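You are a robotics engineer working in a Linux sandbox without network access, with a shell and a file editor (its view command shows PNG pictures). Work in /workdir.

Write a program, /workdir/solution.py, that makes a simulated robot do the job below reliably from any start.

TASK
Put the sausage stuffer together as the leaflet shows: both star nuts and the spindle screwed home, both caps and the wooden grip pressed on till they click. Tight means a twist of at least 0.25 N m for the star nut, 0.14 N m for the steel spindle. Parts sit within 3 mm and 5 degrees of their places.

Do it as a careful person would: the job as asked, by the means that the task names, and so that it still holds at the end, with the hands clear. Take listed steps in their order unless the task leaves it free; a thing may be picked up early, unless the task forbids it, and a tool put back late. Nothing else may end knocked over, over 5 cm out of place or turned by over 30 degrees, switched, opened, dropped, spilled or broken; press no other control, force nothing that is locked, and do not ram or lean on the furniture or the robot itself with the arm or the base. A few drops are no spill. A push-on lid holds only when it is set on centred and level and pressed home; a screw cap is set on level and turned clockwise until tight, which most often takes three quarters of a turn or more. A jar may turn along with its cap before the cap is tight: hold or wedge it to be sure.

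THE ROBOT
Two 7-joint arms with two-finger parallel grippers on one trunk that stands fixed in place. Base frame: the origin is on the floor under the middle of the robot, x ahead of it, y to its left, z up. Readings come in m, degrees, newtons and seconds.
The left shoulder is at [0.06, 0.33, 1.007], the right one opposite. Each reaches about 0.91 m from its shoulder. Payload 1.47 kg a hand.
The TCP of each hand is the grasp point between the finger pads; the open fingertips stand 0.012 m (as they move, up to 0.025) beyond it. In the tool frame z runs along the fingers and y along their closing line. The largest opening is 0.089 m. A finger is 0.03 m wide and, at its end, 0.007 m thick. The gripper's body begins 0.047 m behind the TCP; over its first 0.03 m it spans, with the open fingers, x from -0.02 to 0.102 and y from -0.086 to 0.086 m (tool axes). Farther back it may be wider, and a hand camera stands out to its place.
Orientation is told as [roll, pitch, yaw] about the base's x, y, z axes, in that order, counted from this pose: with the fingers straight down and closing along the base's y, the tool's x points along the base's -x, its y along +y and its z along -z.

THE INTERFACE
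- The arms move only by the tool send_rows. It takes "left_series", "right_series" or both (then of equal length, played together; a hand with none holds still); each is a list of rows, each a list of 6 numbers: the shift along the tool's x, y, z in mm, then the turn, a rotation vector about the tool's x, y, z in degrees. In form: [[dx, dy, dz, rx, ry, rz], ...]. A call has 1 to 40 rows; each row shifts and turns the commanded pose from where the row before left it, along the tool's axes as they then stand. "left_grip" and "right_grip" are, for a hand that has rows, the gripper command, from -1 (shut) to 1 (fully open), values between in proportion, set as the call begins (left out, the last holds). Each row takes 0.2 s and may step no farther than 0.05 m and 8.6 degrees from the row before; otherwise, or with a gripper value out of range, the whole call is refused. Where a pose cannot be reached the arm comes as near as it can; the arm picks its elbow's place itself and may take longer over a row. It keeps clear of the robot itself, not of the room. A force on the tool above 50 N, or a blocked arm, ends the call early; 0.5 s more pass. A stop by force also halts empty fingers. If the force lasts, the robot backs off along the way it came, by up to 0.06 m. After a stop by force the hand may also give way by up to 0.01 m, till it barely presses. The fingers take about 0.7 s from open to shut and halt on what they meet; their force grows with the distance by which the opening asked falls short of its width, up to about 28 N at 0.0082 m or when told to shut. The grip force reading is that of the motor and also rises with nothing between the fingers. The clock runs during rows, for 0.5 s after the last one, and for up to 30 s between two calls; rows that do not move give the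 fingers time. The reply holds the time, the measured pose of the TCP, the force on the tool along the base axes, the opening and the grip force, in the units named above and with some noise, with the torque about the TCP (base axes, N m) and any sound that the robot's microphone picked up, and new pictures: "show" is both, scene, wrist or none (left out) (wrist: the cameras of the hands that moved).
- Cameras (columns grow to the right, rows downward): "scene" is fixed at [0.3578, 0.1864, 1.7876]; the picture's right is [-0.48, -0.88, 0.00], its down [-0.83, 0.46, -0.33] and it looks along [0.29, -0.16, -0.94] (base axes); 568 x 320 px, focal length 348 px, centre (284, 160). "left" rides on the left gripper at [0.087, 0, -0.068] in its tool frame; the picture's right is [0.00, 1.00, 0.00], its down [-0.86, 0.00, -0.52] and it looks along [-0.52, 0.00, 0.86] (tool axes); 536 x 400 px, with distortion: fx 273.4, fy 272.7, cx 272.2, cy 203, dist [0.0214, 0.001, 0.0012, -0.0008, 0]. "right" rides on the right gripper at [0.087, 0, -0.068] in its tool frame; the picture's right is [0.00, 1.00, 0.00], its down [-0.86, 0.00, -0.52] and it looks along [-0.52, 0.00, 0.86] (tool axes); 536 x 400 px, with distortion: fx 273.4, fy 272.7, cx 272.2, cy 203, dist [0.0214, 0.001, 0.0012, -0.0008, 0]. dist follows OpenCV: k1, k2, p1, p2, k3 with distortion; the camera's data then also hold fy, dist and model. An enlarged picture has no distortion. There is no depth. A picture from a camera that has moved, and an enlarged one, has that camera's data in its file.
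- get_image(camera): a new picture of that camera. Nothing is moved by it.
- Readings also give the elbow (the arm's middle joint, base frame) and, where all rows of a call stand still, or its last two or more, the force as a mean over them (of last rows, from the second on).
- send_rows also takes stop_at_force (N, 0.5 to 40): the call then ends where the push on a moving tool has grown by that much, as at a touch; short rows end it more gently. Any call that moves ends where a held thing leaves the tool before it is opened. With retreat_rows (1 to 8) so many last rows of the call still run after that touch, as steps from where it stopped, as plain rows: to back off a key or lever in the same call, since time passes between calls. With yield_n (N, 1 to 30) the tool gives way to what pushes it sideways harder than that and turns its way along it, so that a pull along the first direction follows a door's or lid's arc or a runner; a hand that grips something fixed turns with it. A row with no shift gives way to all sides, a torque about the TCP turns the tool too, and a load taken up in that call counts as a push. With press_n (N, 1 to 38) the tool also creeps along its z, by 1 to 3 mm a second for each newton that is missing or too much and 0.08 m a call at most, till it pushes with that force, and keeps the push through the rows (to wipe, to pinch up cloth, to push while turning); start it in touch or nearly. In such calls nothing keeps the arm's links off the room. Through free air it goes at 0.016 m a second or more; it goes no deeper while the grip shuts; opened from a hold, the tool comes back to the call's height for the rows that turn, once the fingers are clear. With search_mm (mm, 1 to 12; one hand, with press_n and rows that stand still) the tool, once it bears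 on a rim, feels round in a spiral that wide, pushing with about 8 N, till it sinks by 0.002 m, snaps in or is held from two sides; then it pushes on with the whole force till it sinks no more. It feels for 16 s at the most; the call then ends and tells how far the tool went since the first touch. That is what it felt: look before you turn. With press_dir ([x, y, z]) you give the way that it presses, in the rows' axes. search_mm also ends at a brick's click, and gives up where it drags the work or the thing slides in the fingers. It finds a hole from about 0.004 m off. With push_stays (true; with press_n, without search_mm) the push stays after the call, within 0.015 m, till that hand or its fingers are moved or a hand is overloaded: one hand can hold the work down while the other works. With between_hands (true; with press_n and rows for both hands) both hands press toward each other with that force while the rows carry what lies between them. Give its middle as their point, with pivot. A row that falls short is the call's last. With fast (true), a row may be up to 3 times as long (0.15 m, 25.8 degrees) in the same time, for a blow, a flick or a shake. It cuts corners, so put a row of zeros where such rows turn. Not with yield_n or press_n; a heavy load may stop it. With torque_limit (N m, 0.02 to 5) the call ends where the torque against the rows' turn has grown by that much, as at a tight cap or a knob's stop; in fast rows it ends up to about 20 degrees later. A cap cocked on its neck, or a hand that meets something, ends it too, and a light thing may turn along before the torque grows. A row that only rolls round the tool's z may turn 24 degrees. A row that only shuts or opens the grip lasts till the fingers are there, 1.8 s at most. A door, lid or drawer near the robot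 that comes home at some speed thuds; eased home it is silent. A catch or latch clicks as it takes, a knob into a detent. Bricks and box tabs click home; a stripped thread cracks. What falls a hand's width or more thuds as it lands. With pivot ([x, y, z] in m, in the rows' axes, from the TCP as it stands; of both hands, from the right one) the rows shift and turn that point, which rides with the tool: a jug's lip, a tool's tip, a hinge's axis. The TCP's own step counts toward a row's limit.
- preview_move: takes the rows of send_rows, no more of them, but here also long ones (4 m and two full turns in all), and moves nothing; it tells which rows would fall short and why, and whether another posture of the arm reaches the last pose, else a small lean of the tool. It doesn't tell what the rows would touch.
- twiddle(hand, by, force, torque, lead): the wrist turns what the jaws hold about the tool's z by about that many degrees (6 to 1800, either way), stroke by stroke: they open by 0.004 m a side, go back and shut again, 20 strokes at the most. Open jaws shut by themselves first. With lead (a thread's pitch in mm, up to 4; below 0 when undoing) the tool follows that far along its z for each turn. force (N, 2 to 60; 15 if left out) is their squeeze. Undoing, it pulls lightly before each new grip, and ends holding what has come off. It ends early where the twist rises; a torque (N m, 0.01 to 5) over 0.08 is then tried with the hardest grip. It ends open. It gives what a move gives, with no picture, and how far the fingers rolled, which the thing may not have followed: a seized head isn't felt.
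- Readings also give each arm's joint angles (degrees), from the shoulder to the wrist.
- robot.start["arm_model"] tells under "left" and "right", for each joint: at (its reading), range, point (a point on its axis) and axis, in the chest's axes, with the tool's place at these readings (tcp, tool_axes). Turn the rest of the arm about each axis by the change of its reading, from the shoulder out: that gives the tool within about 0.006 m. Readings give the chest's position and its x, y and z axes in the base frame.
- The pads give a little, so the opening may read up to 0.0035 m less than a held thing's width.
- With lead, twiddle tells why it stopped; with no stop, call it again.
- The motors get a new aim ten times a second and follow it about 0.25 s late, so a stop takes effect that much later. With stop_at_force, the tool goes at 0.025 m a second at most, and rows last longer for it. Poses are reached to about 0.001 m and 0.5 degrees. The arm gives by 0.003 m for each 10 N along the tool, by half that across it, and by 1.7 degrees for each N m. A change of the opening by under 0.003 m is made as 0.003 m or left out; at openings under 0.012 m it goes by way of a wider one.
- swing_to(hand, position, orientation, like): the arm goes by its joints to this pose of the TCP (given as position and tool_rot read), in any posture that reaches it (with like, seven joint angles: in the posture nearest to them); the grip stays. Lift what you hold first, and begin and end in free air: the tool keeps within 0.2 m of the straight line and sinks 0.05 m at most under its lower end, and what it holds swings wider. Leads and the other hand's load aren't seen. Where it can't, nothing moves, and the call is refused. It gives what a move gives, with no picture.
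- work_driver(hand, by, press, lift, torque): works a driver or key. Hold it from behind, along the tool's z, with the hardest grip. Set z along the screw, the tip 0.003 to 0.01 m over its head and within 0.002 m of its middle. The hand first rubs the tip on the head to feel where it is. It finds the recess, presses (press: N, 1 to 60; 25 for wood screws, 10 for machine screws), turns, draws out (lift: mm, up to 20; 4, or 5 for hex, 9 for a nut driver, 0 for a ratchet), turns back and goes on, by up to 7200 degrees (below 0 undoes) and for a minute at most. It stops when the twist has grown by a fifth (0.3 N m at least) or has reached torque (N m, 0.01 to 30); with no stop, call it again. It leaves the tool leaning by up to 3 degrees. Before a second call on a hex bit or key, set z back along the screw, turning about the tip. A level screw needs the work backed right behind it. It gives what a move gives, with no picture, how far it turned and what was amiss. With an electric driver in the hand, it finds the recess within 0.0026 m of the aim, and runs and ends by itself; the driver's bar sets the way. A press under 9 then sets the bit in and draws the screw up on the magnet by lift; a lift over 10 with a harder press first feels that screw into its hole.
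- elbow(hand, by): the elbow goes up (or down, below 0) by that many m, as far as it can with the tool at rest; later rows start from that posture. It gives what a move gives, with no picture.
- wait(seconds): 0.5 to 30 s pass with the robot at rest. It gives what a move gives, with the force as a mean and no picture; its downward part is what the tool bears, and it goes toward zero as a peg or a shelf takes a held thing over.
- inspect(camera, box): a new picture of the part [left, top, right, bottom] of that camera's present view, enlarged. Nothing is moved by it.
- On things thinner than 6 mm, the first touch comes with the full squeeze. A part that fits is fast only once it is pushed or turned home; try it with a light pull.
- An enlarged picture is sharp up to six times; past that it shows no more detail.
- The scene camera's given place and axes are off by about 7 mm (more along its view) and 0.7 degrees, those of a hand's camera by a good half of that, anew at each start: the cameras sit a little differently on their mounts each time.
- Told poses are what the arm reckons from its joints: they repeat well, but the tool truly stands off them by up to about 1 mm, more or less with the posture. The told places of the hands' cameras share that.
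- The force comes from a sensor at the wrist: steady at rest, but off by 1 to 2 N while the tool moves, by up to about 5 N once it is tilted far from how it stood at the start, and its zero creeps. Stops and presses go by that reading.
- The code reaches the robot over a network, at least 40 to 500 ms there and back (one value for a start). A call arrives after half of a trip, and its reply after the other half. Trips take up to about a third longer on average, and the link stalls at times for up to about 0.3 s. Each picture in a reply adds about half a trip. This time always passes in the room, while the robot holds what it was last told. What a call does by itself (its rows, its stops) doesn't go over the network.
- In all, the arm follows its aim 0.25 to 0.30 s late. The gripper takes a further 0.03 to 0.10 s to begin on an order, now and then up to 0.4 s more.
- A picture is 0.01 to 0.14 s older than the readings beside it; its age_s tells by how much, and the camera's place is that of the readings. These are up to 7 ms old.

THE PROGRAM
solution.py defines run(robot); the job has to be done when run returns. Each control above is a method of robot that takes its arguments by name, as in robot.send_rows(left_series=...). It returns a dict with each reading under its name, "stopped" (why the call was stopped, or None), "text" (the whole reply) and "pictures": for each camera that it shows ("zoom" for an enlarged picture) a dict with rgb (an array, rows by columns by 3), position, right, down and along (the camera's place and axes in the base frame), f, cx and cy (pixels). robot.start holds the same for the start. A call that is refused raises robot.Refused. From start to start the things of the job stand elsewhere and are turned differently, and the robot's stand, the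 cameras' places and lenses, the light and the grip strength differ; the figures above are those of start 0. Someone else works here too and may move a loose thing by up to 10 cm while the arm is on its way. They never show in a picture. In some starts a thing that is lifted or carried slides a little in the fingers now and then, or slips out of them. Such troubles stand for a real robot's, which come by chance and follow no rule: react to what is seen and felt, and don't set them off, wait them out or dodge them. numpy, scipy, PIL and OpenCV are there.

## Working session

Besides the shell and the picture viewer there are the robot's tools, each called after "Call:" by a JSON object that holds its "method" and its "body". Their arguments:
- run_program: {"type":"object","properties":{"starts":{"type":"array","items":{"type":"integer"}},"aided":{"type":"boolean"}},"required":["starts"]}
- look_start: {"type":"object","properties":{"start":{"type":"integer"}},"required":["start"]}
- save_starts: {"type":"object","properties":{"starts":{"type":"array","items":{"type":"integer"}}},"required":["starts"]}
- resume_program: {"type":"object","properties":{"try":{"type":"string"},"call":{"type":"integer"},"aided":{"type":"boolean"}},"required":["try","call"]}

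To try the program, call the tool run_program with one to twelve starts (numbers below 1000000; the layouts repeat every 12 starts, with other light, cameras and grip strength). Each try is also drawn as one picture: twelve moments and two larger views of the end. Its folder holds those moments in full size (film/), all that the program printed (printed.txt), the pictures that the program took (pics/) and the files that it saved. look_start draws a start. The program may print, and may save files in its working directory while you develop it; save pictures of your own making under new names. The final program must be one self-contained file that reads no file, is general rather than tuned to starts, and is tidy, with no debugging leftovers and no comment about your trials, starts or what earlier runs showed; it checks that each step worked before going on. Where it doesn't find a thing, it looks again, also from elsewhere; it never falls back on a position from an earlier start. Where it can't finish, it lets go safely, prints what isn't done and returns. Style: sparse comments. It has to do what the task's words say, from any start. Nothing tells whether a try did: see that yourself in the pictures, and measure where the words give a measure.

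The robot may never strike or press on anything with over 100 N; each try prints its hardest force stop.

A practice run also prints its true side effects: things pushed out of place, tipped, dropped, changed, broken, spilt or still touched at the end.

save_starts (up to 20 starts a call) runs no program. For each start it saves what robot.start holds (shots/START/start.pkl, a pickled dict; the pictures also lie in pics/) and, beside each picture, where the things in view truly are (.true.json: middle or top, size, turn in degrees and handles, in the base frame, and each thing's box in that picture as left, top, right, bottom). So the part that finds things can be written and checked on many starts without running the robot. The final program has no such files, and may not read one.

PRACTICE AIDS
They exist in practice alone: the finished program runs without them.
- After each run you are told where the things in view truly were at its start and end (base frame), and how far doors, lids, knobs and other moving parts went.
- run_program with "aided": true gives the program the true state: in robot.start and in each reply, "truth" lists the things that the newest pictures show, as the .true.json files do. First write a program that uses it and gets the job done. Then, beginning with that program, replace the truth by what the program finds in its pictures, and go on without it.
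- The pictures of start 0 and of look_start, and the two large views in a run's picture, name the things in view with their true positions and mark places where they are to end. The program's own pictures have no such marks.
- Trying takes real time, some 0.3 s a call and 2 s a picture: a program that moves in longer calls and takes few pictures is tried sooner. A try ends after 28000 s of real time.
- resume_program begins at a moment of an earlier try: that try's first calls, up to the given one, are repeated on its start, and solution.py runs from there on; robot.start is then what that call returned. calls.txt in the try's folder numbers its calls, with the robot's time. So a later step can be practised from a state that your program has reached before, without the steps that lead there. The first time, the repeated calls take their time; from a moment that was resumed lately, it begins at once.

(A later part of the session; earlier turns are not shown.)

```bash
cd /workdir && cat src/a_math.py src/b_solids.py src/c_parts.py
```

```text
"""Assembles the sausage stuffer: finds each part with the hand cameras, plans a grip for it and fits it."""
from collections import namedtuple
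from contextlib import suppress
from functools import lru_cache
from itertools import product

import cv2
import numpy as np
from scipy.spatial.transform import Rotation

MM = 0.001
X, Y, Z = np.eye(3)


class Trouble(Exception):
    """A step did not work out; the part, if given, is not where it was thought to be."""

    def __init__(self, text, part=None):
        super().__init__(text)
        self.part = part


def first(items):
    return items[0]


# ---------------------------------------------------------------- poses

def dot(a, b):
    return np.einsum("...i,...i->...", a, b)


def norm(v):
    return np.sqrt(dot(v, v))


def unit(v):
    v = np.asarray(v, float)
    return v / (norm(v)[..., None] + 1e-12)


def pose(rotation=None, position=(0, 0, 0)):
    T = np.eye(4)
    if rotation is not None:
        T[:3, :3] = rotation
    T[:3, 3] = position
    return T


def shift(v):
    return pose(None, v)


def lifted(T, height):
    return shift(Z * height) @ T


def at_height(T, height):
    return lifted(T, height - T[2, 3])


def mm(x, y, z):
    return np.array([x, y, z]) * MM


def turn(axis, degrees, about=(0, 0, 0)):
    R = Rotation.from_rotvec(unit(axis) * np.radians(degrees)).as_matrix()
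    return pose(R, about - R @ about)


def inv(T):
    return np.linalg.inv(T)


def apply(T, points):
    return points @ T[..., :3, :3].swapaxes(-1, -2) + (T[:3, 3] if T.ndim == 2 else T[:, None, :3, 3])


def rotvec(R):
    return Rotation.from_matrix(R[..., :3, :3]).as_rotvec()


def nudged(T, step, about):
    R = Rotation.from_rotvec(step[3:]).as_matrix()
    return pose(R, about - R @ about + step[:3]) @ T


def angle(a, b):
    return np.degrees(np.arccos(np.clip(np.sum(unit(a) * unit(b), -1), -1, 1)))


def heading(v):
    return np.degrees(np.arctan2(v[..., 1], v[..., 0]))


def level(degrees):
    a = np.radians(degrees)
    return np.stack([np.cos(a), np.sin(a), 0 * a], -1)


def frame(z, y, position=(0, 0, 0)):
    z = unit(z)
    x = unit(np.cross(y, z))
    return pose(np.c_[x, np.cross(z, x), z], position)


def between(A, B, share):
    R = Rotation.from_rotvec(rotvec(inv(A) @ B) * share).as_matrix()
    return pose(A[:3, :3] @ R, A[:3, 3] + (B[:3, 3] - A[:3, 3]) * share)


def gap(A, B):
    return norm(A[:3, 3] - B[:3, 3]), np.degrees(norm(rotvec(inv(A) @ B)))


def alike(A, B, millimetres, degrees):
    return np.less(gap(A, B), (millimetres * MM, degrees)).all()


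# ---------------------------------------------------------------- solids

def spread(count):
    count = max(int(np.ceil(count)), 1)
    return (np.arange(count) + 0.5) / count


def lattice(*ranges):
    return np.stack(np.meshgrid(*ranges, indexing="ij"), -1).reshape(-1, len(ranges))


def rows_of(*columns):
    return np.concatenate([c.reshape(-1, 3) for c in np.broadcast_arrays(*columns)], 1)


class Solid:
    """An outline in mm, counter-clockwise. Edge rows hold a point, its tangent and both faces' normals."""

    def __init__(self, outline, colour, at=(0, 0, 0), hole=()):
        self.colour, self.at = colour, mm(*at)
        loops = [np.array(loop) * MM for loop in (outline, hole) if len(loop)]
        last, self.a, self.b = (np.concatenate([np.roll(loop, k, 0) for loop in loops]) for k in (1, 0, -1))
        self.along = unit(self.b - self.a)
        self.before, self.out = (v[:, ::-1] * [1, -1] for v in (unit(self.a - last), self.along))
        self.corner = angle(self.before, self.out) > 39


class Lathe(Solid):
    def sweep(self, degrees, rz):
        return level(degrees)[:, None] * rz[..., :1] + Z * rz[..., 1:]

    def sample(self, step):
        creases, contours, skin = [], [], []
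        sides = spread(72) * 360
        for i, (a, b, out) in enumerate(zip(self.a, self.b, self.out)):
            line = a + (b - a) * spread(norm(b - a) / step)[:, None]
            if a[0] > 0:
                ring = spread(max(2 * np.pi * a[0] / step, 16)) * 360
                (creases if self.corner[i] else contours).append(rows_of(
                    self.sweep(ring, a), level(ring + 90)[:, None],
                    self.sweep(ring, self.before[i]), self.sweep(ring, out)))
            if out[0] > 0.2:
                contours.append(rows_of(self.sweep(sides, line), self.sweep(sides, self.along[i]),
                                        self.sweep(sides - 2.5, out), self.sweep(sides + 2.5, out)))
            for point in line[line[:, 0] > 0]:
                ring = spread(2 * np.pi * point[0] / step) * 360
                skin.append(rows_of(self.sweep(ring, point), self.sweep(ring, out)))
        return creases, contours, skin

    def blocks(self, start, way):
        (r0, z0), (r1, z1) = self.a.T, self.b.T
        flat = z0 == z1
        z, dz = start[:, 2:], way[:, 2:] + 1e-12
        pp, pd, dd = (np.sum(u[:, :2] * v[:, :2], 1)[:, None] for u, v in ((start, start), (start, way), (way, way)))
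        t = (z0[flat] - z) / dz
        rr = pp + 2 * t * pd + t * t * dd
        hit = ((t > 0) & (t < 1) & ((rr - r0[flat] ** 2) * (rr - r1[flat] ** 2) < 0)).any(1)
        r0, z0, r1, z1 = r0[~flat], z0[~flat], r1[~flat], z1[~flat]
        slope = (r1 - r0) / (z1 - z0)
        r, dr = r0 + slope * (z - z0), slope * dz
        a, b = dd - dr * dr + 1e-15, pd - r * dr
        root = b * b - a * (pp - r * r)
        for sign in (-1, 1):
            t = (sign * np.sqrt(np.abs(root)) - b) / a
            hit |= ((root > 0) & (t > 0) & (t < 1) & ((z + t * dz - z0) * (z + t * dz - z1) < 0)).any(1)
        return hit


class Prism(Solid):
    def __init__(self, outline, low, high, colour, **where):
        super().__init__(outline, colour, **where)
        self.low, self.high = low * MM, high * MM

    def covers(self, points):
        (x0, y0), (x1, y1), x, y = self.a.T, self.b.T, points[:, :1], points[:, 1:2]
        return (((y0 > y) != (y1 > y)) & (x < x0 + (y - y0) * (x1 - x0) / (y1 - y0 + 1e-15))).sum(1) % 2 == 1

    def sample(self, step):
        creases, contours, skin = [], [], []
        ups = Z * (self.low + (self.high - self.low) * spread((self.high - self.low) / step))[:, None]
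        sides = (np.c_[v, np.zeros(len(v))] for v in (self.a, self.b, self.along, self.out, self.before))
        for corner, a, b, along, out, before in zip(self.corner, *sides):
            line = a + (b - a) * spread(norm(b - a) / step)[:, None]
            creases += [rows_of(line + Z * self.low, along, out, -Z), rows_of(line + Z * self.high, along, out, Z)]
            (creases if corner else contours).append(rows_of(a + ups, Z, before, out))
            skin.append(rows_of(line[:, None] + ups, out))
        spans = (lo + (hi - lo) * spread((hi - lo) / step) for lo, hi in zip(self.a.min(0), self.a.max(0)))
        face = np.stack(np.meshgrid(*spans, [0.0]), -1).reshape(-1, 3)
        face = face[self.covers(face)]
        return creases, contours, skin + [rows_of(face + Z * self.low, -Z), rows_of(face + Z * self.high, Z)]

    def blocks(self, start, way):
        side = self.b - self.a
        dx, dy = self.a[:, 0] - start[:, :1], self.a[:, 1] - start[:, 1:2]
        cross = way[:, :1] * side[:, 1] - way[:, 1:2] * side[:, 0] + 1e-15
        t = (dx * side[:, 1] - dy * side[:, 0]) / cross
        s = (dx * way[:, 1:2] - dy * way[:, :1]) / cross
        z = start[:, 2:] + t * way[:, 2:]
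        hit = ((t > 0) & (t < 1) & (s >= 0) & (s <= 1) & (z > self.low) & (z < self.high)).any(1)
        for height in (self.low, self.high):
            t = (height - start[:, 2]) / (way[:, 2] + 1e-12)
            hit |= (t > 0) & (t < 1) & self.covers(start + way * t[:, None])
        return hit


def block(x, y, z, colour):
    (x0, x1), (y0, y1) = sorted(x), sorted(y)
    return Prism([(x0, y0), (x1, y0), (x1, y1), (x0, y1)], *z, colour)


def pin(x, y, radius, low, high, tip, taper, colour="steel"):
    return Lathe([(0, low), (radius, low), (radius, high - taper), (tip, high), (0, high)], colour, at=(x, y, 0))


class Shape:
    def __init__(self, solids, step=1.5):
        self.solids, self.step = solids, step * MM
        edges, sharp, skin, colours = [], [], [], []
        for solid in solids:
            creases, contours, faces = solid.sample(self.step)
            for rows, store in ((creases + contours, edges), (faces, skin)):
                rows = np.concatenate(rows)
                rows[:, :3] += solid.at
                store.append(rows.reshape(len(rows), -1, 3))
            sharp.append(np.arange(len(edges[-1])) < sum(map(len, creases)))
            colours += [solid.colour] * len(skin[-1])
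        self.edges, self.sharp, self.skin = map(np.concatenate, (edges, sharp, skin))
        self.colours = np.array(colours)
        self.dense = points = np.r_[self.edges[self.sharp, 0], self.skin[:, 0]]
        self.cloud = points[np.unique(np.floor(points / (3 * MM)), axis=0, return_index=True)[1]]
        self.middle = (points.min(0) + points.max(0)) / 2
        self.radius = norm(points - self.middle).max()
        cones = dot(self.skin[:, 0] - self.middle, self.skin[:, 1])
        self.centroid = self.middle + 0.75 * cones @ (self.skin[:, 0] - self.middle) / cones.sum()

    def hides(self, points, eye):
        hidden = np.zeros(len(points), bool)
        way = eye - points
        near = norm(np.cross(self.middle - points, unit(way))) < self.radius
        if near.any():
            for solid in self.solids:
                hidden[near] |= solid.blocks(points[near] - solid.at, way[near])
        return hidden

    def outline(self, eye):
        way = eye - self.edges[:, 0]
        one, other = (dot(way, self.edges[:, k]) > 0 for k in (2, 3))
        return np.flatnonzero((one != other) | (self.sharp & one))


class Wire:
    """Straight edges alone, for fitting to a silhouette."""

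    def __init__(self, lines):
        ends = np.array(lines) * MM
        self.edges = np.concatenate([rows_of(a + (b - a) * spread(20)[:, None], unit(b - a), Z, Z)
                                     for a, b in ends]).reshape(-1, 4, 3)
        self.middle = ends.mean((0, 1))

    def hides(self, points, eye):
        return np.zeros(len(points), bool)

    def outline(self, eye):
        return np.arange(len(self.edges))


# ---------------------------------------------------------------- the parts, in mm from the middle of their feet

BASE = Shape([block((-109.8, 109.8), (-67.8, 67.8), (4, 15.7), "green"), block((-90, 90), (-50, 50), (0, 4), "green"),
              Lathe([(44, 16), (49, 16), (49, 23), (45.2, 23), (44, 21)], "green"),
              *[pin(x, 0, 3.9, 16, 169, 2.9, 3) for x in (-80, 80)],
              *[pin(x, -52.5, 3, 16, 40, 2, 2) for x in (-26, 26)]])
CANISTER = Shape([Lathe([(0, 0), (42.6, 0), (42.6, 100), (41.5, 100), (40, 97), (40, 3), (0, 3)], "steel"),
                  Lathe([(0, 50), (39.9, 50), (39.9, 59), (0, 59)], "pink"),
                  block((-21, 21), (-49.7, -41.5), (8, 48), "steel"), block((-21, 21), (-56.7, -49.7), (8, 11), "steel"),
                  *[block((s * 19, s * 21), (-54.5, -49.7), (11, 48), "steel") for s in (-1, 1)],
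                  *[block((s * 12.5, s * 21), (-56.7, -54.5), (11, 48), "steel") for s in (-1, 1)],
                  *[block((-5, 5), (42, 60.5), z, "steel") for z in ((40.5, 46.3), (90.6, 95.8))],
                  block((-7.7, 7.7), (60.5, 78), (39, 99.7), "black")])
NOZZLE = Shape([Prism([(16.7, -14), (16.7, 14), (14, 16.7), (-14, 16.7), (-16.7, 14), (-16.7, -14), (-14, -16.7),
                       (14, -16.7)], 0, 3, "white"), Lathe([(0, 3), (11, 3), (8, 87), (0, 87)], "white")], 1.0)
PISTON = Shape([Lathe([(0, 0), (38, 0), (39.25, 2), (39.25, 12), (0, 12)], "steel"),
                Lathe([(0, 12), (39.2, 12), (38, 14), (14, 14), (14, 36), (9.4, 36), (7.4, 34), (7.4, 18), (0, 18)], "white"),
                pin(27, 0, 2.5, 14, 23, 1.5, 2)], 1.2)
VENT_CAP = Shape([pin(0, 0, 7, 0, 26, 5.5, 2, "yellow")], 0.7)
TUBE = Shape([Lathe([(4.5, 1.5), (5.75, 0), (9, 0), (9, 130), (5.75, 130), (4.5, 128.5)], "steel")], 1.0)
CROSSBAR = Shape([block((-15, 15), (-97, 97), (0, 13.8), "green"),
                  Lathe([(6.5, 14), (13, 14), (13, 32), (8, 32), (6.5, 30.5)], "yellow"),
                  *[Lathe([(0, 13.8), (4.45, 13.8), (4.45, 13.9), (0, 13.9)], "steel", at=(0, y, 0)) for y in (-80, 80)]], 1.2)
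NUT = Shape([Prism([level(a)[:2] * (17.8 - 2.2 * level(6 * a)[0]) for a in np.arange(48) * 7.5], 7, 20, "black"),
             Lathe([(4.4, 0), (9, 0), (9, 7), (4.4, 7)], "black"),
             Lathe([(0, 20), (4.36, 20), (4.36, 20.1), (0, 20.1)], "black")], 1.0)
SPINDLE = Shape([Lathe([(0, 0), (4.4, 0), (5.8, 2), (5.8, 74.8), (15.55, 74.8), (15.55, 87.8), (0, 87.8)], "steel"),
                 block((-5, 5), (-5, 5), (87.8, 98.5), "steel"), block((-3.5, 3.5), (-3.5, 3.5), (100.2, 100.3), "steel"),
                 pin(0, 0, 3.1, 100.3, 110, 2, 2)], 0.8)
WHEEL = Shape([Lathe([(34, 2.5), (36, 0.5), (43, 0.5), (45, 2.5), (45, 10), (43, 12), (36, 12), (34, 10)], "black"),
               *[block(*sides[::order], z, "black") for s in (-1, 1) for order in (1, -1)
                 for *sides, z in (((s * 13.4, s * 34), (-3.85, 3.85), (2.3, 9.8)),)],
               Prism([(-13.4, -13.4), (13.4, -13.4), (13.4, 13.4), (-13.4, 13.4)], 0, 12, "black",
                     hole=[(-5.5, -5.5), (-5.5, 5.5), (5.5, 5.5), (5.5, -5.5)]),
               pin(39.4, 0, 3, 12, 26, 2, 2)], 1.0)
GRIP = Shape([Lathe([(0, 0), (8.45, 0), (8.4, 15.7), (10.45, 28), (9.5, 36), (5, 40), (0, 40)], "wood")], 0.8)
RED_CAP = Shape([Lathe([(0, 10), (3.5, 10), (3.5, 0), (11, 0), (11, 15), (7.3, 18), (0, 18)], "red")], 0.7)
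BOARD = Shape([block((-154.5, 154.5), (-114.5, 114.5), (0, 8), "blue")], 4.0)
PEGS = Shape([Lathe([(6.55, 8), (10.6, 8), (10.6, 38), (6.55, 38)], "blue", at=(115, 50, 0)),
              *[pin(x, -80, 2.5, 8, 17, 2, 1, "blue") for x in (65, 125)],
              *[pin(x, 70, 3.5, 8, 34, 3, 1, "blue") for x in (-80, -10)]])
CRADLE = Shape([block((-115, -95), (35, 42), (8, 16), "blue")])
FINGER_EDGES = Wire([np.multiply(line, [1, s, 1]) for s in (-1, 1) for line in (
    [(16.64, 51.0, -4.06), (16.68, 51.0, 7.94)], [(16.68, 50.2, 9.34), (16.68, 46.8, 9.34)],
    [(11.04, 44.4, 10.86), (-10.96, 44.4, 10.94)], [(-13.97, 44.3, 8.05), (-14.07, 44.3, -20.95)])])


def advance(width):
    """How far, in mm, the fingers have moved forward from fully open."""
    return np.sqrt(55 ** 2 - (width / 2 - 8.99) ** 2) - 42.04


@lru_cache(None)
def finger_shape(width):
    a, h = advance(width), width / 2
    boxes = [(13.88, h - 0.04, h + 1.17, a - 25, a + 10.91), (16.65, h + 1.17, h + 6.85, a - 26, a + 9.62),
             (8.66, h + 6.85, h + 13.8, a - 36, a + 1)]
    return Shape([block((-x, x), (s * y0, s * y1), z, "black") for x, y0, y1, *z in boxes for s in (-1, 1)])


def hand_boxes(narrow, wide):
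    """The boxes (box, axis, low and high) that the hand takes up at all openings between two widths in mm."""
    back, ahead = sorted((advance(narrow), advance(wide)))
    near, far = narrow / 2, wide / 2
    side = np.array([[(-16.7, 16.7), (near, far + 7), (back - 26, ahead + 10.5)],
                     [(-9, 9), (near + 7, far + 14), (back - 36, ahead + 1)],
                     [(-21, 21), (near + 1, far + 23), (back - 45, ahead - 26)],
                     [(-22, 22), (0, max(far + 44, 66)), (-90, ahead - 46)]])
    body = [[(-27, 27), (-55, 55), (-80, -44)], [(-41, 41), (-56, 56), (-180, -77)], [(-61, 0), (-22, 22), (-128, -75)],
            [(73, 115), (-17, 17), (-101, -59)], [(30, 93), (-9, 9), (-138, -77)], [(-50, 50), (-50, 50), (-270, -150)]]
    return np.concatenate([side, side[..., ::-1] * [[-1], [-1], [0]] + side * [[0], [0], [1]], body]) * MM


@lru_cache(None)
def hand_points(narrow, wide):
    points = []
    for box in hand_boxes(narrow, wide):
        step = 4 * MM + max(-box[2, 1], 0) / 8
        grid = lattice(*(np.linspace(low, high, int((high - low) / step) + 2) for low, high in box))
        points.append(grid[(grid[:, :2] == box[:2, 0]).any(1) | (grid == box[:, 1]).any(1)])
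    return np.concatenate(points)


class Grasps:
    """Tool poses, in a part's frame, that pinch it at a point (mm): by closing line, skew, lean, depth and side offset.

    Fingers that come down askew turn the part square to their pads as they shut."""

    def __init__(self, point, width, depths, closings=range(0, 360, 15), leans=range(0, 121, 15), offsets=(0, 7),
                 room=5, cost=0.0, skew=0):
        square = 90 * round(skew / 90)
        cos, sin, _ = level(abs(skew - square))
        self.width, self.span, self.round = width, (width + 36 * sin) / cos, len(closings) >= 24
        self.opening = min(self.span + 2 * room, 88.8)
        leans, offsets, sides = (np.unique([values, np.negative(values)]) for values in (leans, offsets, np.sign(skew)))
        ways = lattice(leans, depths, offsets)
        tools = np.array([turn(Y, lean) @ shift(mm(offset, 0, depth - 11 - advance(width))) for lean, depth, offset in ways])
        self.poses, self.holds = (np.concatenate([frame(-Z, level(closing), mm(*point)) @ turn(X, side * degrees) @ tools
                                                  for closing in closings for side in sides]) for degrees in (skew, square))
        self.costs = np.resize(cost + (ways[:, 2] / 11) ** 2 + np.abs(ways[:, 1] / depths[0] - 1), len(self.poses))
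        end_on = angle((self.poses @ MOUNT)[:, :3, 3] - mm(*point), Z) < 12
        self.costs += end_on * (point[2] / 50) ** 2


@lru_cache(1)
def makeshifts(*stations):
    """Shallow grips for a part that lies awkwardly, at stations given by their height, width and skews."""
    return [Grasps((0, 0, z), width, (5, 2.5), range(0, 360, 10), range(45, 136, 15), (0, 4, 8, 12), 3, 6 + skew % 90 / 20, skew)
            for z, width, *skews in stations for skew in skews]


Thread = namedtuple("Thread", "length pitch torque")


class Part:
    """A part: how it looks and can lie (tilts in degrees), where it is gripped, and its seats on its host.

    It enters its seat from `entry` mm above and may stand proud there till it is pressed or screwed home. It may be
    found propped up on a board, and after an upset also tumbled over."""

    def __init__(self, name, shape, colour, folds, tilts=(0,), grasps=(), host=None, seats=(), entry=0, key=None,
                 clicks=False, thread=None, first_turn=0, bias=0.0, propped=(), tumbled=(), stations=()):
        self.name, self.shape, self.colour, self.folds = name, shape, colour, folds
        self.grasps, self.host, self.seats, self.entry = grasps, host, np.array(seats), entry * MM
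        self.key = key and (Shape(shape.solids[-key[0]:], 0.7), key[1])
        self.clicks, self.thread, self.first_turn, self.bias = clicks, thread, first_turn, bias
        self.tilts, self.propped, self.tumbled, self.stations = tilts, propped, tumbled, stations
        self.proud = thread.length if thread else 3 * MM * clicks
        self.parent = self.place = self.seat = None
        self.fast, self.upset, self.mishaps = False, False, 0

    @property
    def rests(self):
        return self.tilts + self.tumbled * self.upset

    @property
    def pose(self):
        return self.parent.pose @ self.place if self.parent else self.place

    @property
    def root(self):
        return self.parent.root if self.parent else self

    def top_under(self, spot):
        """A few points on the highest face of the part that lies under a spot, or nearest to that."""
        skin = self.shape.skin
        points = apply(self.pose, skin[skin[:, 1] @ self.pose[2, :3] > 0.5, 0]) + MM * Z
        aside = norm((points - spot)[:, :2]) + (points[:, 2] > spot[2])
        points = points[aside < aside.min() + 0.012]
        return thinned(points[points[:, 2] > points[:, 2].max() - 3 * MM], 20)

    def lodge(self, T, height):
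        """Notes that the part sits on its seat, turned as at this pose and so much short of home."""
        spin = heading((inv(self.host.pose @ self.seat) @ T)[:3, 0])
        self.parent, self.place = self.host, lifted(self.seat, height) @ turn(Z, spin)

    def lodge_if_seated(self):
        if self.seat is not None:
            lean, offset = (self.pose - self.host.pose @ self.seat)[:3, 2:].T
            if norm(lean) < 0.07 and norm(offset[:2]) < 4.5 * MM and offset[2] < self.proud + 3 * MM:
                self.lodge(self.pose, np.clip(offset[2], 0, self.proud))

    def dislodge(self):
        self.parent, self.place, self.fast = None, self.pose, self.fast and self.clicks


def spun(count, *points, axes=np.eye(4)):
    return [shift(mm(*point)) @ axes @ turn(Z, 360 * k / count) for point in points for k in range(count)]


def make_parts():
    """The parts in the leaflet's order."""
    def by_corners(z, width, **choices):
        return Grasps((0, 0, z), width, (6, 4), **{"leans": range(45, 136, 15), "offsets": (7, 10, 12), "cost": 2.0, **choices})

    base = Part("base", BASE, "green", 1, key=(2, 2))
    across = [side * a + half for a in (25, 40, 55) for side in (-1, 1) for half in (0, 180)]
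    canister = Part("canister", CANISTER, "pink", 1, (0,), [Grasps((0, 0, 80), 85.2, (20, 13), across, range(0, 46, 5), (0,))],
                    base, spun(1, (0, 0, 16)), 18)
    nozzle = Part("nozzle", NOZZLE, "white", 4, (95.7, 0),
                  [Grasps((0, 0, z), 22.2 - z / 14, (9, 6), leans=range(30, 151, 15), cost=z / 30 - 1) for z in (30, 42)]
                  + [Grasps((0, 0, 1.5), 33.4, (9, 5), range(0, 360, 90), range(90, 151, 15), (0, 5), 6, cost=1.5)],
                  canister, spun(4, (0, -50.6, 28), axes=turn(X, 90)), 38, propped=(90,),
                  stations=[(z, 22.2 - z / 14, 0, 20, 40) for z in (30, 55)])
    piston = Part("piston", PISTON, "white", 1, (0,), [Grasps((0, 0, 28), 28, (10, 7), leans=range(0, 51, 10))],
                  canister, spun(24, (0, 0, 70)), 30, key=(1, 90), bias=3.0)
    vent_cap = Part("vent cap", VENT_CAP, "yellow", 0, (0, 90),
                    [Grasps((0, 0, 16), 14, (10, 6), offsets=(0, 5, 8)), by_corners(20, 14)],
                    piston, spun(24, (27, 0, 14)), 9, clicks=True, stations=[(13, 14, 0, 25), (22, 14, 0), (13, 26, 90, 100)])
    tubes = [Part("tube", TUBE, "steel", 0, (0, 90),
                  [Grasps((0, 0, 108), 18, (15, 7), leans=range(0, 61, 10), offsets=(0,)), by_corners(70, 18, offsets=(0, 7, 10))],
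                  base, spun(24, (-80, 0, 16), (80, 0, 16)), 153, stations=[(z, 18, 0, 20, 40) for z in (30, 65, 100)])
             for _ in range(2)]
    crossbar = Part("crossbar", CROSSBAR, "green", 2, (0,),
                    [Grasps((0, 0, 8), 30, (6,), (0, 180), range(0, 41, 10)),
                     Grasps((0, 0, 25), 26, (9, 6, 4), leans=range(0, 51, 10), cost=0.5)],
                    base, spun(2, (0, 0, 146), axes=turn(Z, 90)), 23, tumbled=(90, 180))
    nuts = [Part("star nut", NUT, "black", 6, (0,),
                 [Grasps((0, 0, 14), 40, (10, 7), leans=range(0, 51, 10), room=4),
                  by_corners(12, 40, leans=range(45, 181, 15), offsets=(0, 10, 12))],
                 base, spun(24, (-80, 0, 160), (80, 0, 160)), 9, thread=Thread(7 * MM, 1.2 * MM, 0.25), first_turn=60,
                 tumbled=(90, 180), stations=[(9, 40, 0), (10, 20, 90, 110)]) for _ in range(2)]
    spindle = Part("spindle", SPINDLE, "steel", 4, (82.1,),
                   [Grasps((0, 0, 81.3), 32, (10, 6), room=8),
                    Grasps((0, 0, 52), 11.6, (8, 5), leans=range(60, 121, 15), offsets=(0, 7), room=6, cost=2.0)],
                   crossbar, spun(24, (0, 0, -42.8)), 75, thread=Thread(10 * MM, 1.75 * MM, 0.14), propped=(0,),
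                   stations=[(81.3, 32, 0), (45, 11.6, 0, 20, 40)])
    wheel = Part("handwheel", WHEEL, "black", 1, (0,), [Grasps((39.4, 0, 20), 6, (6, 4), leans=range(0, 41, 10))],
                 spindle, spun(4, (0, 0, 87.8)), 22.2, key=(1, 4), tumbled=(171,))
    grip = Part("wooden grip", GRIP, "wood", 0, (0, 86), [Grasps((0, 0, 27), 20.9, (14, 8)), by_corners(27, 20.9)],
                wheel, spun(24, (39.4, 0, 12)), 14, clicks=True, stations=[(27, 20.9, 0, 25), (20, 40, 90, 100)])
    red_cap = Part("red cap", RED_CAP, "red", 0, (0, 86),
                   [Grasps((0, 0, 9), 22, (7, 5), leans=range(0, 101, 10), offsets=(0, 6, 10)),
                    by_corners(8, 22, leans=(45, 120, 135, 150, 180))],
                   spindle, spun(24, (0, 0, 100.3)), 10, clicks=True, tumbled=(180,),
                   stations=[(3, 22, 0), (8, 22, 0, 10), (9, 18, 90, 105)])
    return [base, canister, nozzle, vent_cap, piston, *tubes, crossbar, *nuts, spindle, wheel, red_cap, grip]
```

```bash
cd /workdir && cat src/e_arm.py src/g_plan.py
```

```text
# ---------------------------------------------------------------- arms

UPPER, FORE, WRIST = mm(52.5, 0, 293), mm(-77.5, 0, 342.5), mm(-76, 0, 246.8)
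LIMITS = np.radians([[-175, -116, -175, -3, -175, -95, -175], [175, 118, 175, 181, 175, 178, 175]])
STRETCH = 0.643
OPEN = 88.8 * MM
PICTURE = np.array([536, 400])
MOUNT = frame([-0.5175, 0, 0.8557], [-0.8557, 0, -0.5175], mm(86.54, 0, -67.7))
DOWN = np.diag([-1.0, 1.0, -1.0])


def steps(poses, length=0.04, degrees=8.0):
    path = []
    for A, B in zip(poses, poses[1:]):
        distance, rotation = gap(A, B)
        count = int(np.ceil(max(distance / length, rotation / degrees, 1e-9)))
        path += [between(A, B, (i + 1) / count) for i in range(count)]
    return path


class Linkage:
    """Kinematics of one arm; joint angles in radians, all counted the right-handed way."""

    def __init__(self, shoulder):
        self.shoulder = shoulder

    def forward(self, q):
        R, p = np.eye(3), self.shoulder
        points, axes = [], []
        for j, (c, s) in enumerate(zip(np.cos(q), np.sin(q))):
            points.append(p)
            axes.append(R[:, 2 - j % 2])
            R = R @ ([[c, 0, s], [0, 1, 0], [-s, 0, c]] if j % 2 else [[c, -s, 0], [s, c, 0], [0, 0, 1]])
            p = p + R @ {2: UPPER, 3: FORE, 5: WRIST}.get(j, np.zeros(3))
        return pose(R * [-1, -1, 1], p), np.array(points), np.array(axes)

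    def follow(self, q, path):
        """The postures that the arm takes along a path, or None where it would fall short."""
        postures = []
        for T in path:
            for _ in range(15):
                now, points, axes = self.forward(q)
                error = np.r_[T[:3, 3] - now[:3, 3], 0.2 * rotvec(T[:3, :3] @ now[:3, :3].T)]
                if norm(error) < 0.3 * MM:
                    break
                J = np.c_[np.cross(axes, now[:3, 3] - points), 0.2 * axes]
                q = q + J @ np.linalg.solve(J.T @ J + 5e-5 * np.eye(6), error)
            if norm(error) > MM or (q < LIMITS[0] + 0.08).any() or (q > LIMITS[1] - 0.08).any():
                return None
            postures.append(q)
        return postures

    def strain(self, q4, q5, q6, q7, elbow, wrist):
        reach = wrist - self.shoulder
        sideways = unit(np.cross(Z, reach)) * np.sign(self.shoulder[1])
        raised = unit(Z - unit(reach) * unit(reach)[..., 2:])
        swivel = np.arctan2(dot(elbow - self.shoulder, sideways), dot(elbow - self.shoulder, raised))
        by_trunk = np.clip((0.30 - norm(reach[..., :2])) / 0.03, 0, 3) * np.clip((0.08 - reach[..., 2]) / 0.04, 0, 3)
        return (((swivel - 0.03) / 0.9) ** 2 + (q5 / 2.0) ** 4 + (q7 / 2.6) ** 8 + np.exp(-(q6 / 0.25) ** 2)
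                + (q6 < 0) * (0.7 + (q6 / 1.2) ** 4) + (q6 / 2.5) ** 8 + (q4 / 2.8) ** 16 + by_trunk
                + np.exp((norm(reach) - STRETCH) / 0.006))

    def at_ease(self, q, best, least):
        """Whether a posture is much like the best one for its pose, or hardly more strained."""
        return np.abs(q - best)[3:].max() < 1.2 or self.strain(*q[3:], *self.forward(q)[1][3:5]) < least + 0.7

    @staticmethod
    def wound_up(q):
        """Whether the shoulder works turned about, where it soon runs into its stops."""
        return np.cos(q[0]) + np.cos(q[2]) < -0.5 and abs(q[1]) > 0.35

    def solve(self, poses):
        """For each pose: the least strain (infinite out of reach), its posture, and points along its forearm."""
        poses = np.reshape(poses, (-1, 4, 4))
        rolls = np.radians(np.arange(-160, 161, 10))
        outward = np.einsum("nij,kj->nki", poses[:, :3, :3], level(-np.degrees(rolls)))
        wrists = (poses[:, :3, 3] - WRIST[2] * poses[:, :3, 2])[:, None] + WRIST[0] * outward
        lengths = norm(wrists - self.shoulder)
        n, k = np.nonzero((lengths < STRETCH) & (lengths > 0.2))
        a, b, length = norm(UPPER), norm(FORE), lengths[n, k]
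        line = (wrists[n, k] - self.shoulder) / length[:, None]
        fore = np.arccos((length ** 2 + b * b - a * a) / (2 * length * b)) - np.arctan(FORE[0] / FORE[2])
        upper = np.arccos((length ** 2 + a * a - b * b) / (2 * length * a)) + np.arctan(UPPER[0] / UPPER[2])
        A, B = dot(poses[n, :3, 2], line), dot(outward[n, k], line)
        solvable = np.tile(np.flatnonzero(np.hypot(A, B) > np.abs(np.cos(fore))), 2)
        n, k, line, fore, upper, A, B = (v[solvable] for v in (n, k, line, fore, upper, A, B))
        z, u = poses[n, :3, 2], outward[n, k]
        q6 = np.arctan2(B, A) + np.repeat([-1, 1], len(n) // 2) * np.arccos(np.cos(fore) / np.hypot(A, B))
        forearm = np.cos(q6)[:, None] * z + np.sin(q6)[:, None] * u
        hinge, knuckle = unit(np.cross(line, forearm)), np.cross(u, z)
        q5 = np.arctan2(dot(knuckle, np.cross(forearm, hinge)), dot(knuckle, hinge))
        arm = np.cos(upper)[:, None] * line - np.sin(upper)[:, None] * np.cross(hinge, line)
        elbow = self.shoulder + UPPER[2] * arm + UPPER[0] * np.cross(hinge, arm)
        strain = self.strain(fore + upper, q5, q6, rolls[k], elbow, wrists[n, k])
        order = np.argsort(strain)
        best = order[np.unique(n[order], return_index=True)[1]]
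        best = best[strain[best] < 7]
        arm, hinge = arm[best], hinge[best]
        pivot = unit(np.cross(Z, arm))
        pivot *= np.sign(dot(pivot, hinge + Y))[:, None]
        costs, postures = np.full(len(poses), np.inf), np.zeros((len(poses), 7))
        costs[n[best]] = strain[best]
        postures[n[best]] = np.c_[np.arctan2(-pivot[:, 0], pivot[:, 1]), np.arctan2(dot(arm, np.cross(pivot, Z)), arm[:, 2]),
                                  np.arctan2(dot(hinge, np.cross(arm, pivot)), dot(hinge, pivot)),
                                  (fore + upper)[best], q5[best], q6[best], rolls[k[best]]]
        forearms = np.tile(self.shoulder + Z, (len(poses), 6, 1))
        forearms[n[best]] = wrists[n[best], k[best], None] - forearm[best, None] * np.linspace(0, 0.3, 6)[:, None]
        return costs, postures, forearms

    def drawn_in(self, T):
        """The pose, moved toward the shoulder as far as the reach demands."""
        outward = level(np.arange(-150, 151, 10)) @ T[:3, :3].T
        for _ in range(40):
            reach = T[:3, 3] - WRIST[2] * T[:3, 2] - self.shoulder
            if norm(reach + WRIST[0] * outward).min() < STRETCH - 0.006:
                break
            T = shift(-0.004 * unit(reach * [1, 1, 0])) @ T
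        return T

    def upward(self, T, height, length=0.02):
        return [self.drawn_in(stage) for stage in steps([T, lifted(T, height)], length)]


class Arm(Linkage):
    def __init__(self, robot, side):
        sign = 1 if side == "left" else -1
        super().__init__(np.array(robot.start["chest position"]) + [0.06, 0.33 * sign, 0])
        self.robot, self.side = robot, side
        self.signs = np.resize([-sign, 1], 7)
        self.rest = frame(-Z, level(20 * sign - 90), self.shoulder + 0.34 * level(20 * sign) + 0.1 * Z)
        self.mount, self.mount_support, self.gains = MOUNT, 0.0, 1.0
        self.held = self.held_width = self.room = None
        self.hold, self.clicked, self.popped = np.eye(4), False, False
        self.read(robot.start)
        self.aim = self.tool

    def read(self, reply):
        rotation = Rotation.from_euler("xyz", reply[self.side + "_tool_rot"], degrees=True)
        self.tool = pose(rotation.as_matrix() @ DOWN, reply[self.side + "_position"])
        self.q = np.radians(reply[self.side + "_joint angles"]) * self.signs
        self.force, self.torque = np.array(reply[self.side + "_force"]), np.array(reply[self.side + "_torque"])
        self.width = reply[self.side + "_gripper_width"]
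        self.clicked |= any(word in str(reply.get("heard")) for word in ("snap", "click"))
        self.popped |= "pop" in str(reply.get("heard"))
        if self.held and self.width < self.held_width - min(5.5 * MM, self.held_width / 2):
            part, self.aim = self.held, self.tool
            self.take(None)
            raise Trouble(f"the {part.name} slipped out of the fingers", part)
        return reply

    @property
    def calibrated(self):
        return self.mount_support > 0.6

    def twist(self, point):
        """The torque on the tool about the upright axis through a point."""
        return self.torque[2] + np.cross(self.tool[:3, 3] - point, self.force)[2]

    def take(self, part, hold=np.eye(4)):
        self.held, self.hold, self.held_width = part, hold, self.width

    def call(self, control, **arguments):
        reply = self.read(getattr(self.robot, control)(hand=self.side, **arguments))
        self.aim = self.tool
        return reply

    def run(self, path, opening=None, **options):
        """Sends a path of poses as rows. Gives the reason for a stop, if there was one."""
        if opening is not None:
            options[self.side + "_grip"] = float(np.clip(2 * opening / OPEN - 1, -1, 1))
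        for i in range(0, len(path), 40):
            poses = np.array([self.aim, *path[i:i + 40]])
            moves = inv(poses[:-1]) @ poses[1:]
            rows = np.c_[moves[:, :3, 3] / MM, np.degrees(rotvec(moves))].round(4).tolist()
            reply = self.read(self.robot.send_rows(**{self.side + "_series": rows}, **options))
            self.aim = poses[-1]
            if "on the row's line" in reply["text"]:
                self.aim = min(steps(poses, 0.2 * MM, 0.3), key=lambda T: np.dot(gap(T, self.tool), [1, MM]))
            elif reply["stopped"] or "is now the measured one" in reply["text"]:
                self.aim = self.tool
            lost = "press_n" in options or "yield_n" in options or not alike(self.aim, self.tool, 10 + norm(self.force), 4)
            self.aim = between(self.aim, self.tool, 1.0 if lost else 0.25 * (norm(self.force) < 2))
            if reply["stopped"]:
                return reply["stopped"]
        return None

    def move(self, *poses, length=0.04, degrees=8.0, **options):
        return self.run(steps([self.aim, *poses], length, degrees), **options)

    def glide(self, *poses, **options):
        stopped = self.move(*poses, **options)
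        if stopped:
            raise Trouble(f"the {self.side} arm was stopped: {stopped}")

    def climb(self, height, length=0.02):
        self.glide(*self.upward(self.aim, height, length))

    def jaws(self, opening):
        self.run([self.aim], opening)

    def settle(self):
        self.read(self.robot.wait(seconds=0.5))

    def swing(self, T, goal):
        """Goes by the joints to a pose high in free air and a posture, in stages if need be."""
        for count in (1, 2, 4):
            posture, start = self.q, self.aim
            with suppress(self.robot.Refused):
                for share in (np.arange(count) + 1) / count:
                    q = posture + (goal - posture) * share
                    rotation = (self.forward(q)[0] if share < 1 else T)[:3, :3] @ DOWN
                    self.call("swing_to", position=between(start, T, share)[:3, 3].tolist(),
                              orientation=Rotation.from_matrix(rotation).as_euler("xyz", degrees=True).tolist(),
                              like=np.degrees(q * self.signs).tolist())
                return

    def snap(self, box):
        return self.robot.inspect(camera=self.side, box=[float(v) for v in box])["pictures"]["zoom"]

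    def screens(self, T):
        fingers = [(finger_shape(round(self.width / MM / 0.4) * 0.4), T)]
        return fingers + [(self.held.shape, T @ self.hold)] if self.held else fingers

    def view_of(self, picture, position, gains=None):
        tool = pose((camera_of(picture) @ inv(MOUNT))[:3, :3], position)
        return View(picture, tool @ self.mount, self.screens(tool), gains)

    def sighted(self, T, points):
        """Pixels, and pixels per metre, of those points that the camera has in its picture at this tool pose."""
        p = apply(inv(T @ self.mount), points)
        scale = 273 / np.maximum(p[:, 2:], MM)
        uv = PICTURE / 2 + [4, 3] + scale * p[:, :2]
        within = ((uv > 5) & (uv < PICTURE - 5)).all(1)
        return uv[within], scale[within]

    def backed(self, T, points):
        """The pose, drawn back along the fingers till the camera has a fair share of the points in its picture."""
        poses = [T @ shift(-Z * back) for back in np.arange(0, 0.15, 0.02)]
        return max(poses, key=lambda T: min(len(self.sighted(T, points)[0]), len(points) / 3))

    def look(self, points, margin=12 * MM):
        """An enlarged view of the points, taken at rest."""
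        self.settle()
        uv, scale = self.sighted(self.tool, points)
        if not len(uv):
            raise Trouble(f"the {self.side} camera could not be brought to bear")
        low, high = (uv - margin * scale).min(0), (uv + margin * scale).max(0)
        half = PICTURE / 2 * np.clip(((high - low) / PICTURE).max(), 1 / 6, 0.97)
        middle = np.clip((low + high) / 2, half, PICTURE - half)
        return self.view_of(self.snap([*(middle - half), *(middle + half)]), self.tool[:3, 3], self.gains)

    def panorama(self):
        """The whole picture at twice the resolution, pieced together from four enlargements, and the tool's place."""
        size = 2 * PICTURE - 40
        whole = {"f": 546.0, "cx": size[0] / 2 + 8, "cy": size[1] / 2 + 6}
        canvas = np.zeros((*size[::-1], 3), np.float32)
        filled = np.zeros(size[::-1], bool)
        for corner in np.array([(0, 0), (1, 0), (0, 1), (1, 1)]) * PICTURE * 0.48:
            tile = self.snap([*corner, *(corner + PICTURE * 0.52)])
            k = whole["f"] / tile["f"]
            warp = np.c_[k * np.eye(2), [whole[c] - 0.5 - k * (tile[c] - 0.5) for c in ("cx", "cy")]]
            piece = cv2.warpAffine(tile["rgb"].astype(np.float32), warp, size, borderMode=cv2.BORDER_REPLICATE) + 1
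            covers = cv2.warpAffine(np.ones(tile["rgb"].shape[:2]), warp, size) > 0.99
            if (covers & filled).any():
                piece *= canvas[covers & filled].mean(0) / piece[covers & filled].mean(0)
            canvas[covers] = piece[covers]
            filled |= covers
        return {**tile, **whole, "rgb": np.clip(canvas, 0, 255).astype(np.uint8)}, self.tool[:3, 3]

    def calibrate(self, pictures):
        """Finds how the camera sits on its mount from the outline of the open fingers."""
        views = [View(picture, MOUNT) for picture in pictures]
        across = np.arange(-15, 15.1, 1.5)
        offsets = lattice(across, across, np.arange(-28, 28.1, 2)) @ MOUNT[:3, :3].T * MM
        rough = scan([(FINGER_EDGES, np.eye(4))], offsets, views)[1]
        support, fine = refine([(FINGER_EDGES, rough)], views, leeway([10] * 3, [1] * 3),
                               reaches=(1.5, 1.5, 1, 1, 0.6, 0.6, 0.4, 0.4), sway=1e-5)
        if support > self.mount_support and not self.calibrated:
            self.mount, self.mount_support = inv(fine) @ MOUNT, support



# ---------------------------------------------------------------- planning

Move = namedtuple("Move", "cost arm grasps grasp hold index", defaults=[np.inf] + [None] * 5)
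Relay = namedtuple("Relay", "cost move stop", defaults=[np.inf, Move(), None])
# Clearance sideways (cells) and upward (mm), and what it costs to go without it.
MARGINS = ((1, 0.7, np.inf), (2, 1.3, 1.5), (4, 1.9, 0.6), (8, 4, 0.3))
EASY = 7  # the cost up to which no better way is sought


def roll_of(T):
    """Which side of a lying part is down, in degrees about its own axis."""
    return heading(-T[2, :3]) if abs(T[2, 2]) < 0.7 else 0.0


class Planner:
    """Chooses grips and paths over the relief of all but the given parts."""

    def __init__(self, bench, *without):
        self.bench = bench
        self.heights = bench.heights(bench.others(*without), bench.fixed)
        self.layers = [cv2.dilate(self.heights, disc(cells)) + above * MM for cells, above, _ in MARGINS]
        self.arm_layer = cv2.dilate(self.heights, np.ones((71, 71))) + 0.06

    def sunk(self, layer, points):
        return (layer[self.bench.cells(points)] - points[..., 2]).max(-1)

    def clearing(self, points):
        """How far the points have to rise to be well clear of the relief."""
        return self.sunk(self.layers[-1], points)

    def headroom(self, arm, poses):
        """How far each tool pose has to rise for the hand to pass freely, and what it holds even if that slides."""
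        need = self.clearing(apply(poses, hand_points(0, round(arm.width / MM)))) + 10 * MM
        for shape, T in self.bench.group(arm.held, arm.hold) if arm.held else []:
            need = np.maximum(need, self.clearing(apply(poses @ T, thinned(shape.cloud, 500))) + 28 * MM)
        return need

    def beside(self, arm, T, distance, focus):
        """A tool pose so far or more to one side of this one, where the hand can stay low and sees the focus."""
        ways, screens = lattice([0, 180, 40, -40, 140, -140], [distance, distance + 0.035]), self.bench.others(arm.held)
        poses = np.array([shift(away * level(heading(T[:3, 1]) + bearing)) @ T for bearing, away in ways])
        lifts = np.maximum(self.headroom(arm, poses), 0)
        costs = 3 * np.maximum(lifts, 0.02) + norm((poses - arm.aim)[:, :2, 3]) + ways[:, 1] * (2 + (ways[:, 0] % 180 > 0))
        for i, (side, lift) in enumerate(zip(poses, lifts)):
            side, above = arm.drawn_in(lifted(side, lift)), lifted(side, max(lift, 0.1))
            seen = unscreened(focus, (side @ MOUNT)[:3, 3], screens + arm.screens(side))
            costs[i] += 2 * gap(arm.drawn_in(above), above)[0] - 0.4 * seen.mean()
        return poses[costs.argmin()]

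    def awkwardness(self, poses):
        """What tool poses cost for their lean, for a camera that looks up from below, and for having failed before."""
        costs = (angle(poses[:, :3, 2], -Z) / 45) ** 1.5 + np.maximum(angle(poses[:, :3, :3] @ MOUNT[:3, 3], Z) - 95, 0) / 4
        for snag in self.bench.snags:
            costs += 1.5 * np.exp(-np.square((poses - snag) / [0.7, 0.7, 0.7, 0.12]).sum((1, 2)))
        return costs

    def cost(self, arm, poses, hand, lift=0.0):
        """What each tool pose costs in strain, awkwardness and lack of room; it must also be in reach when lifted."""
        flat = np.reshape(poses, (-1, 4, 4))
        _, distinct, same = np.unique(flat.reshape(-1, 16).round(4) @ np.sqrt(np.arange(2, 18) + 0.3), True, True)
        flat, costs = flat[distinct], np.full(len(distinct), np.inf)
        near = (norm(flat[:, :3, 3] - WRIST[2] * flat[:, :3, 2] - arm.shoulder) < STRETCH - WRIST[0]) & (flat[:, 2, 2] < 0.1)
        for chunk in batches(np.flatnonzero(near), 120):
            chunk = chunk[self.sunk(self.layers[0], apply(flat[chunk], thinned(hand, 150))) < 0]
            strain, postures, forearms = arm.solve(flat[chunk])
            if lift:
                strain = np.maximum(strain, arm.solve(lifted(flat[chunk], lift))[0])
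            good = np.isfinite(strain) & (self.sunk(self.arm_layer, forearms) < 0)
            chunk, points = chunk[good], apply(flat[chunk[good]], hand)
            cells = np.ravel_multi_index(self.bench.cells(points), CELLS)
            costs[chunk] = strain[good] + self.awkwardness(flat[chunk]) + sum(
                np.where((layer.take(cells) > points[..., 2]).any(1), price, 0) for layer, (*_, price) in zip(self.layers, MARGINS))
        return costs[same].reshape(np.shape(poses)[:-2])

    @staticmethod
    def fits(cloud, grasps, tool):
        """Whether the open hand comes down round these points, and shuts, without meeting them."""
        shut, wide = grasps.span + 1.5, grasps.opening - 2
        for boxes, heights in ((hand_boxes(shut, wide), [0]), (hand_boxes(wide, wide + 4), np.arange(-1.4, 45, 4))):
            points = apply(inv(tool), np.concatenate([cloud - Z * height * MM for height in heights]))
            boxes = boxes + np.array([(-1.2, 1.2), (0, 0), (0, 0)]) * MM
            if any(((points > box[:, 0]) & (points < box[:, 1])).all(1).any() for box in boxes):
                return False
        return True

    def choose(self, arms, part, source, targets, entry, extra=0.0, stroke=0, anyhow=False):
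        """The cheapest way to bring a part from its pose to one of the targets, and there to turn it by a stroke."""
        cloud = np.concatenate([apply(T, shape.cloud) for shape, T in self.bench.group(part, source)])
        best = Move()
        for grasps, arm in product(part.grasps + (makeshifts(*part.stations) if anyhow else []), arms):
            hand, roll = hand_points(grasps.width, grasps.opening), turn(Z, roll_of(source) * grasps.round)
            tools = source @ roll @ grasps.poses
            picks = grasps.costs + np.where(np.abs(tools[:, 2, 1]) < 0.72, 4 * tools[:, 2, 1] ** 2, np.inf)
            picks[picks < best.cost] += self.cost(arm, tools[picks < best.cost], hand, 0.04)
            for some in batches(np.argsort(picks), 100):
                some = some[picks[some] < best.cost]
                if not len(some):
                    break
                holds = roll @ grasps.holds[some]
                places = np.max([self.cost(arm, (targets @ turn(Z, -spin))[:, None] @ holds, hand, entry + 0.015)
                                 for spin in range(0, stroke + 1, 30)], 0)
                totals = places + np.reshape(extra, (-1, 1)) + picks[some]
                for k in np.argsort(totals.min(0)):
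                    if totals[:, k].min() < best.cost and self.fits(cloud, grasps, tools[some[k]]):
                        best = Move(totals[:, k].min(), arm, grasps, inv(source) @ tools[some[k]], holds[k], totals[:, k].argmin())
        return best

    def touch(self, arms, part):
        """The cheapest way to set the shut fingertips on a part's top."""
        tips = Grasps((0, 0, part.shape.dense[:, 2].max() / MM), 0, (0.1,), leans=range(0, 31, 5), offsets=(0,), room=0)
        costs = np.array([self.cost(arm, part.pose @ tips.poses, hand_points(0, 0), 0.02) for arm in arms])
        which, k = np.unravel_index(costs.argmin(), costs.shape)
        return Move(costs.min(), arms[which], tips, tips.poses[k]) if np.isfinite(costs.min()) else Move()

    def free_spots(self, arms, footprints):
        """A few level, empty places, each with the footprints that fit there: some handy for all arms, some for one."""
        bench = self.bench
        taken = self.heights > bench.floor + 2 * MM
        uneven = taken | (cv2.morphologyEx(self.heights, cv2.MORPH_GRADIENT, None) > 2 * MM)
        uneven.flat[(np.abs(apply(bench.back, bench.places)[:, :2] - [0.03, 0]) > [0.165, 0.445]).any(1)] = True
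        even, room = (CELL * cv2.distanceTransform(np.uint8(~mask), cv2.DIST_L2, 5) for mask in (uneven, taken))
        spots = raised(bench.places, bench.floor.ravel()).reshape(*CELLS, 3)[::10, ::10][even[::10, ::10] > 5 * MM]
        cells = bench.cells(spots[:, None, None] + footprints)
        fitting, room = even[cells].min(2) > 5 * MM, np.minimum(room[cells].min(2), 0.07)
        for handy_for in [arms, *([arm] for arm in arms)] * 2:
            reach = np.max([norm((spots - arm.shoulder)[:, :2]) for arm in handy_for], 0)
            best = np.argmin(np.abs(reach - 0.56) - (fitting * (0.1 + 2 * room)).mean(1) - fitting.any(1))
            if fitting[best].any():
                yield spots[best], np.flatnonzero(fitting[best])
            fitting[norm(spots - spots[best]) < 0.06] = False

    def stops(self, arms, part, T, tilt):
        """For each of a few free places: poses, turned all round, in which the part can be brought to lie there."""
        facet = 1 if all(grasps.round for grasps in part.grasps) else 360 / part.folds
        rest = turn(Y, tilt) @ turn(Z, -facet * round(roll_of(T) / facet))
        points = apply(rest, part.shape.cloud)
        foot = (points.min(0) + points.max(0) * [1, 1, 0]) / [2, 2, 1]
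        poses = np.array([turn(Z, yaw) @ shift(-foot) @ rest for yaw in range(0, 360, 30)])
        for spot, fitting in self.free_spots(arms, apply(poses, thinned(part.shape.cloud, 120))):
            yield shift(spot + mm(0, 0, 3) * (45 < tilt < 135)) @ poses[fitting]

    def parking(self, arm):
        """A pose nearby in which the held part can be set down as it sits in the fingers."""
        part, width = arm.held, round(arm.width / MM)
        stops = np.concatenate([[part.place], *(some for tilt in part.rests for some in self.stops([arm], part, arm.tool @ arm.hold, tilt))])
        tools = stops @ inv(arm.hold)
        costs = self.cost(arm, tools, hand_points(width, arm.room / MM), 0.04) + [np.dot(gap(T, arm.aim), [5, 0.02]) for T in tools]
        costs[0] = 20
        return stops[np.argmin(costs + np.abs(angle(stops[:, :3, 2], Z) - angle(part.seats[0, :3, 2], Z)) / 30)]

    def relay(self, arms, part, onward):
        """A good stopover for a part; `onward` prices the rest of the way."""
        best = Relay()
        for tilt in part.rests:
            for stops in self.stops(arms, part, part.pose, tilt):
                if self.choose(arms, part, part.pose, stops, 0.02, anyhow=True).cost < best.cost:
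                    rests = np.resize([onward(stop) for stop in (stops if tilt or part.folds else stops[:1])], len(stops))
                    move = self.choose(arms, part, part.pose, stops, 0.02, 2 * rests, anyhow=True)
                    best = min(best, Relay(move.cost - rests[move.index], move, stops[move.index]), key=first)
                    if best.cost < best.move.cost + EASY:
                        return best
        return best

    def profile(self, arm, stations, low):
        """A path through the stations that rises over what is in the way, and stays low or else high where it may."""
        path = np.array([arm.aim, *steps([arm.aim, *stations], 0.015, 5)])
        apart = norm(path[:, None, :2, 3] - path[:, :2, 3])
        if low:
            path[1:-1, 2, 3] = path[:, 2, 3].min()
        elif not arm.held:
            cruise = path[:, 2, 3] + TABLE + 0.16 - apply(path, hand_points(0, 0))[..., 2].min(1)
            ramps = (path[[0, -1], 2, 3] + 2 * np.maximum(apart[:, [0, -1]] - 0.02, 0)).min(1)
            path[:, 2, 3] = np.maximum(path[:, 2, 3], np.minimum(cruise, ramps))
        for _ in range(3):
            reached = np.array([arm.drawn_in(T) for T in path])
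            sunk = np.maximum(self.headroom(arm, reached), self.sunk(self.arm_layer, arm.solve(reached)[2]))
            need = np.maximum(path[:, 2, 3], (path[:, 2, 3] + sunk - 1.5 * np.maximum(apart - 0.015, 0)).max(1))
            need[-1] = path[-1, 2, 3] + max(sunk[-1], 0)
            path[:, 2, 3] = np.minimum(np.maximum.accumulate(need), np.maximum.accumulate(need[::-1])[::-1])
        return np.array(steps([arm.aim, *map(arm.drawn_in, steps([arm.aim, *path], 0.025))]))

    def hazard(self, arm, path):
        """The length of a path, weighted by how far the held part would fall and whether it might miss the table."""
        if not arm.held:
            return 0.0
        points = apply(path @ arm.hold, thinned(arm.held.shape.cloud, 50))
        round_it = points.mean(1)[:, None] + 0.05 * level(np.arange(0, 360, 30))
        weights = np.minimum(points[..., 2].min(1) - TABLE, 0.12) + 0.4 * self.bench.barred[self.bench.cells(round_it)].mean(1)
        return norm(np.diff(path[:, :3, 3], axis=0)) @ (weights[1:] + 0.02)

    def route(self, arm, goal, choosy):
        """A path that the arm can follow to the goal, or to above it; if choosy, one that ends in a good posture."""
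        (least,), (posture,), _ = arm.solve(goal)
        by_joints = [(arm.forward(arm.q + (posture - arm.q) * share)[0][:3, :3], share) for share in np.arange(1, 8) / 8]
        far = arm.held and norm((goal - arm.aim)[:2, 3]) > 0.12
        ways = [[goal]] + [[shift(0.1 * level(bearing)) @ goal, goal] for bearing in range(0, 360, 45) if far]
        for stages, low in product(([], by_joints), (True, False)[not arm.held:]):
            paths = [self.profile(arm, [pose(R, between(arm.aim, way[0], share)[:3, 3]) for R, share in stages] + way, low)
                     for way in ways]
            for path in sorted(paths, key=lambda path: self.hazard(arm, path))[:2] + paths[:bool(far)]:
                postures = arm.follow(arm.q, path)
                if postures and (not choosy or arm.at_ease(postures[-1], posture, least) and (arm.held or not arm.wound_up(postures[-1]))):
                    return list(path)
        return None
```

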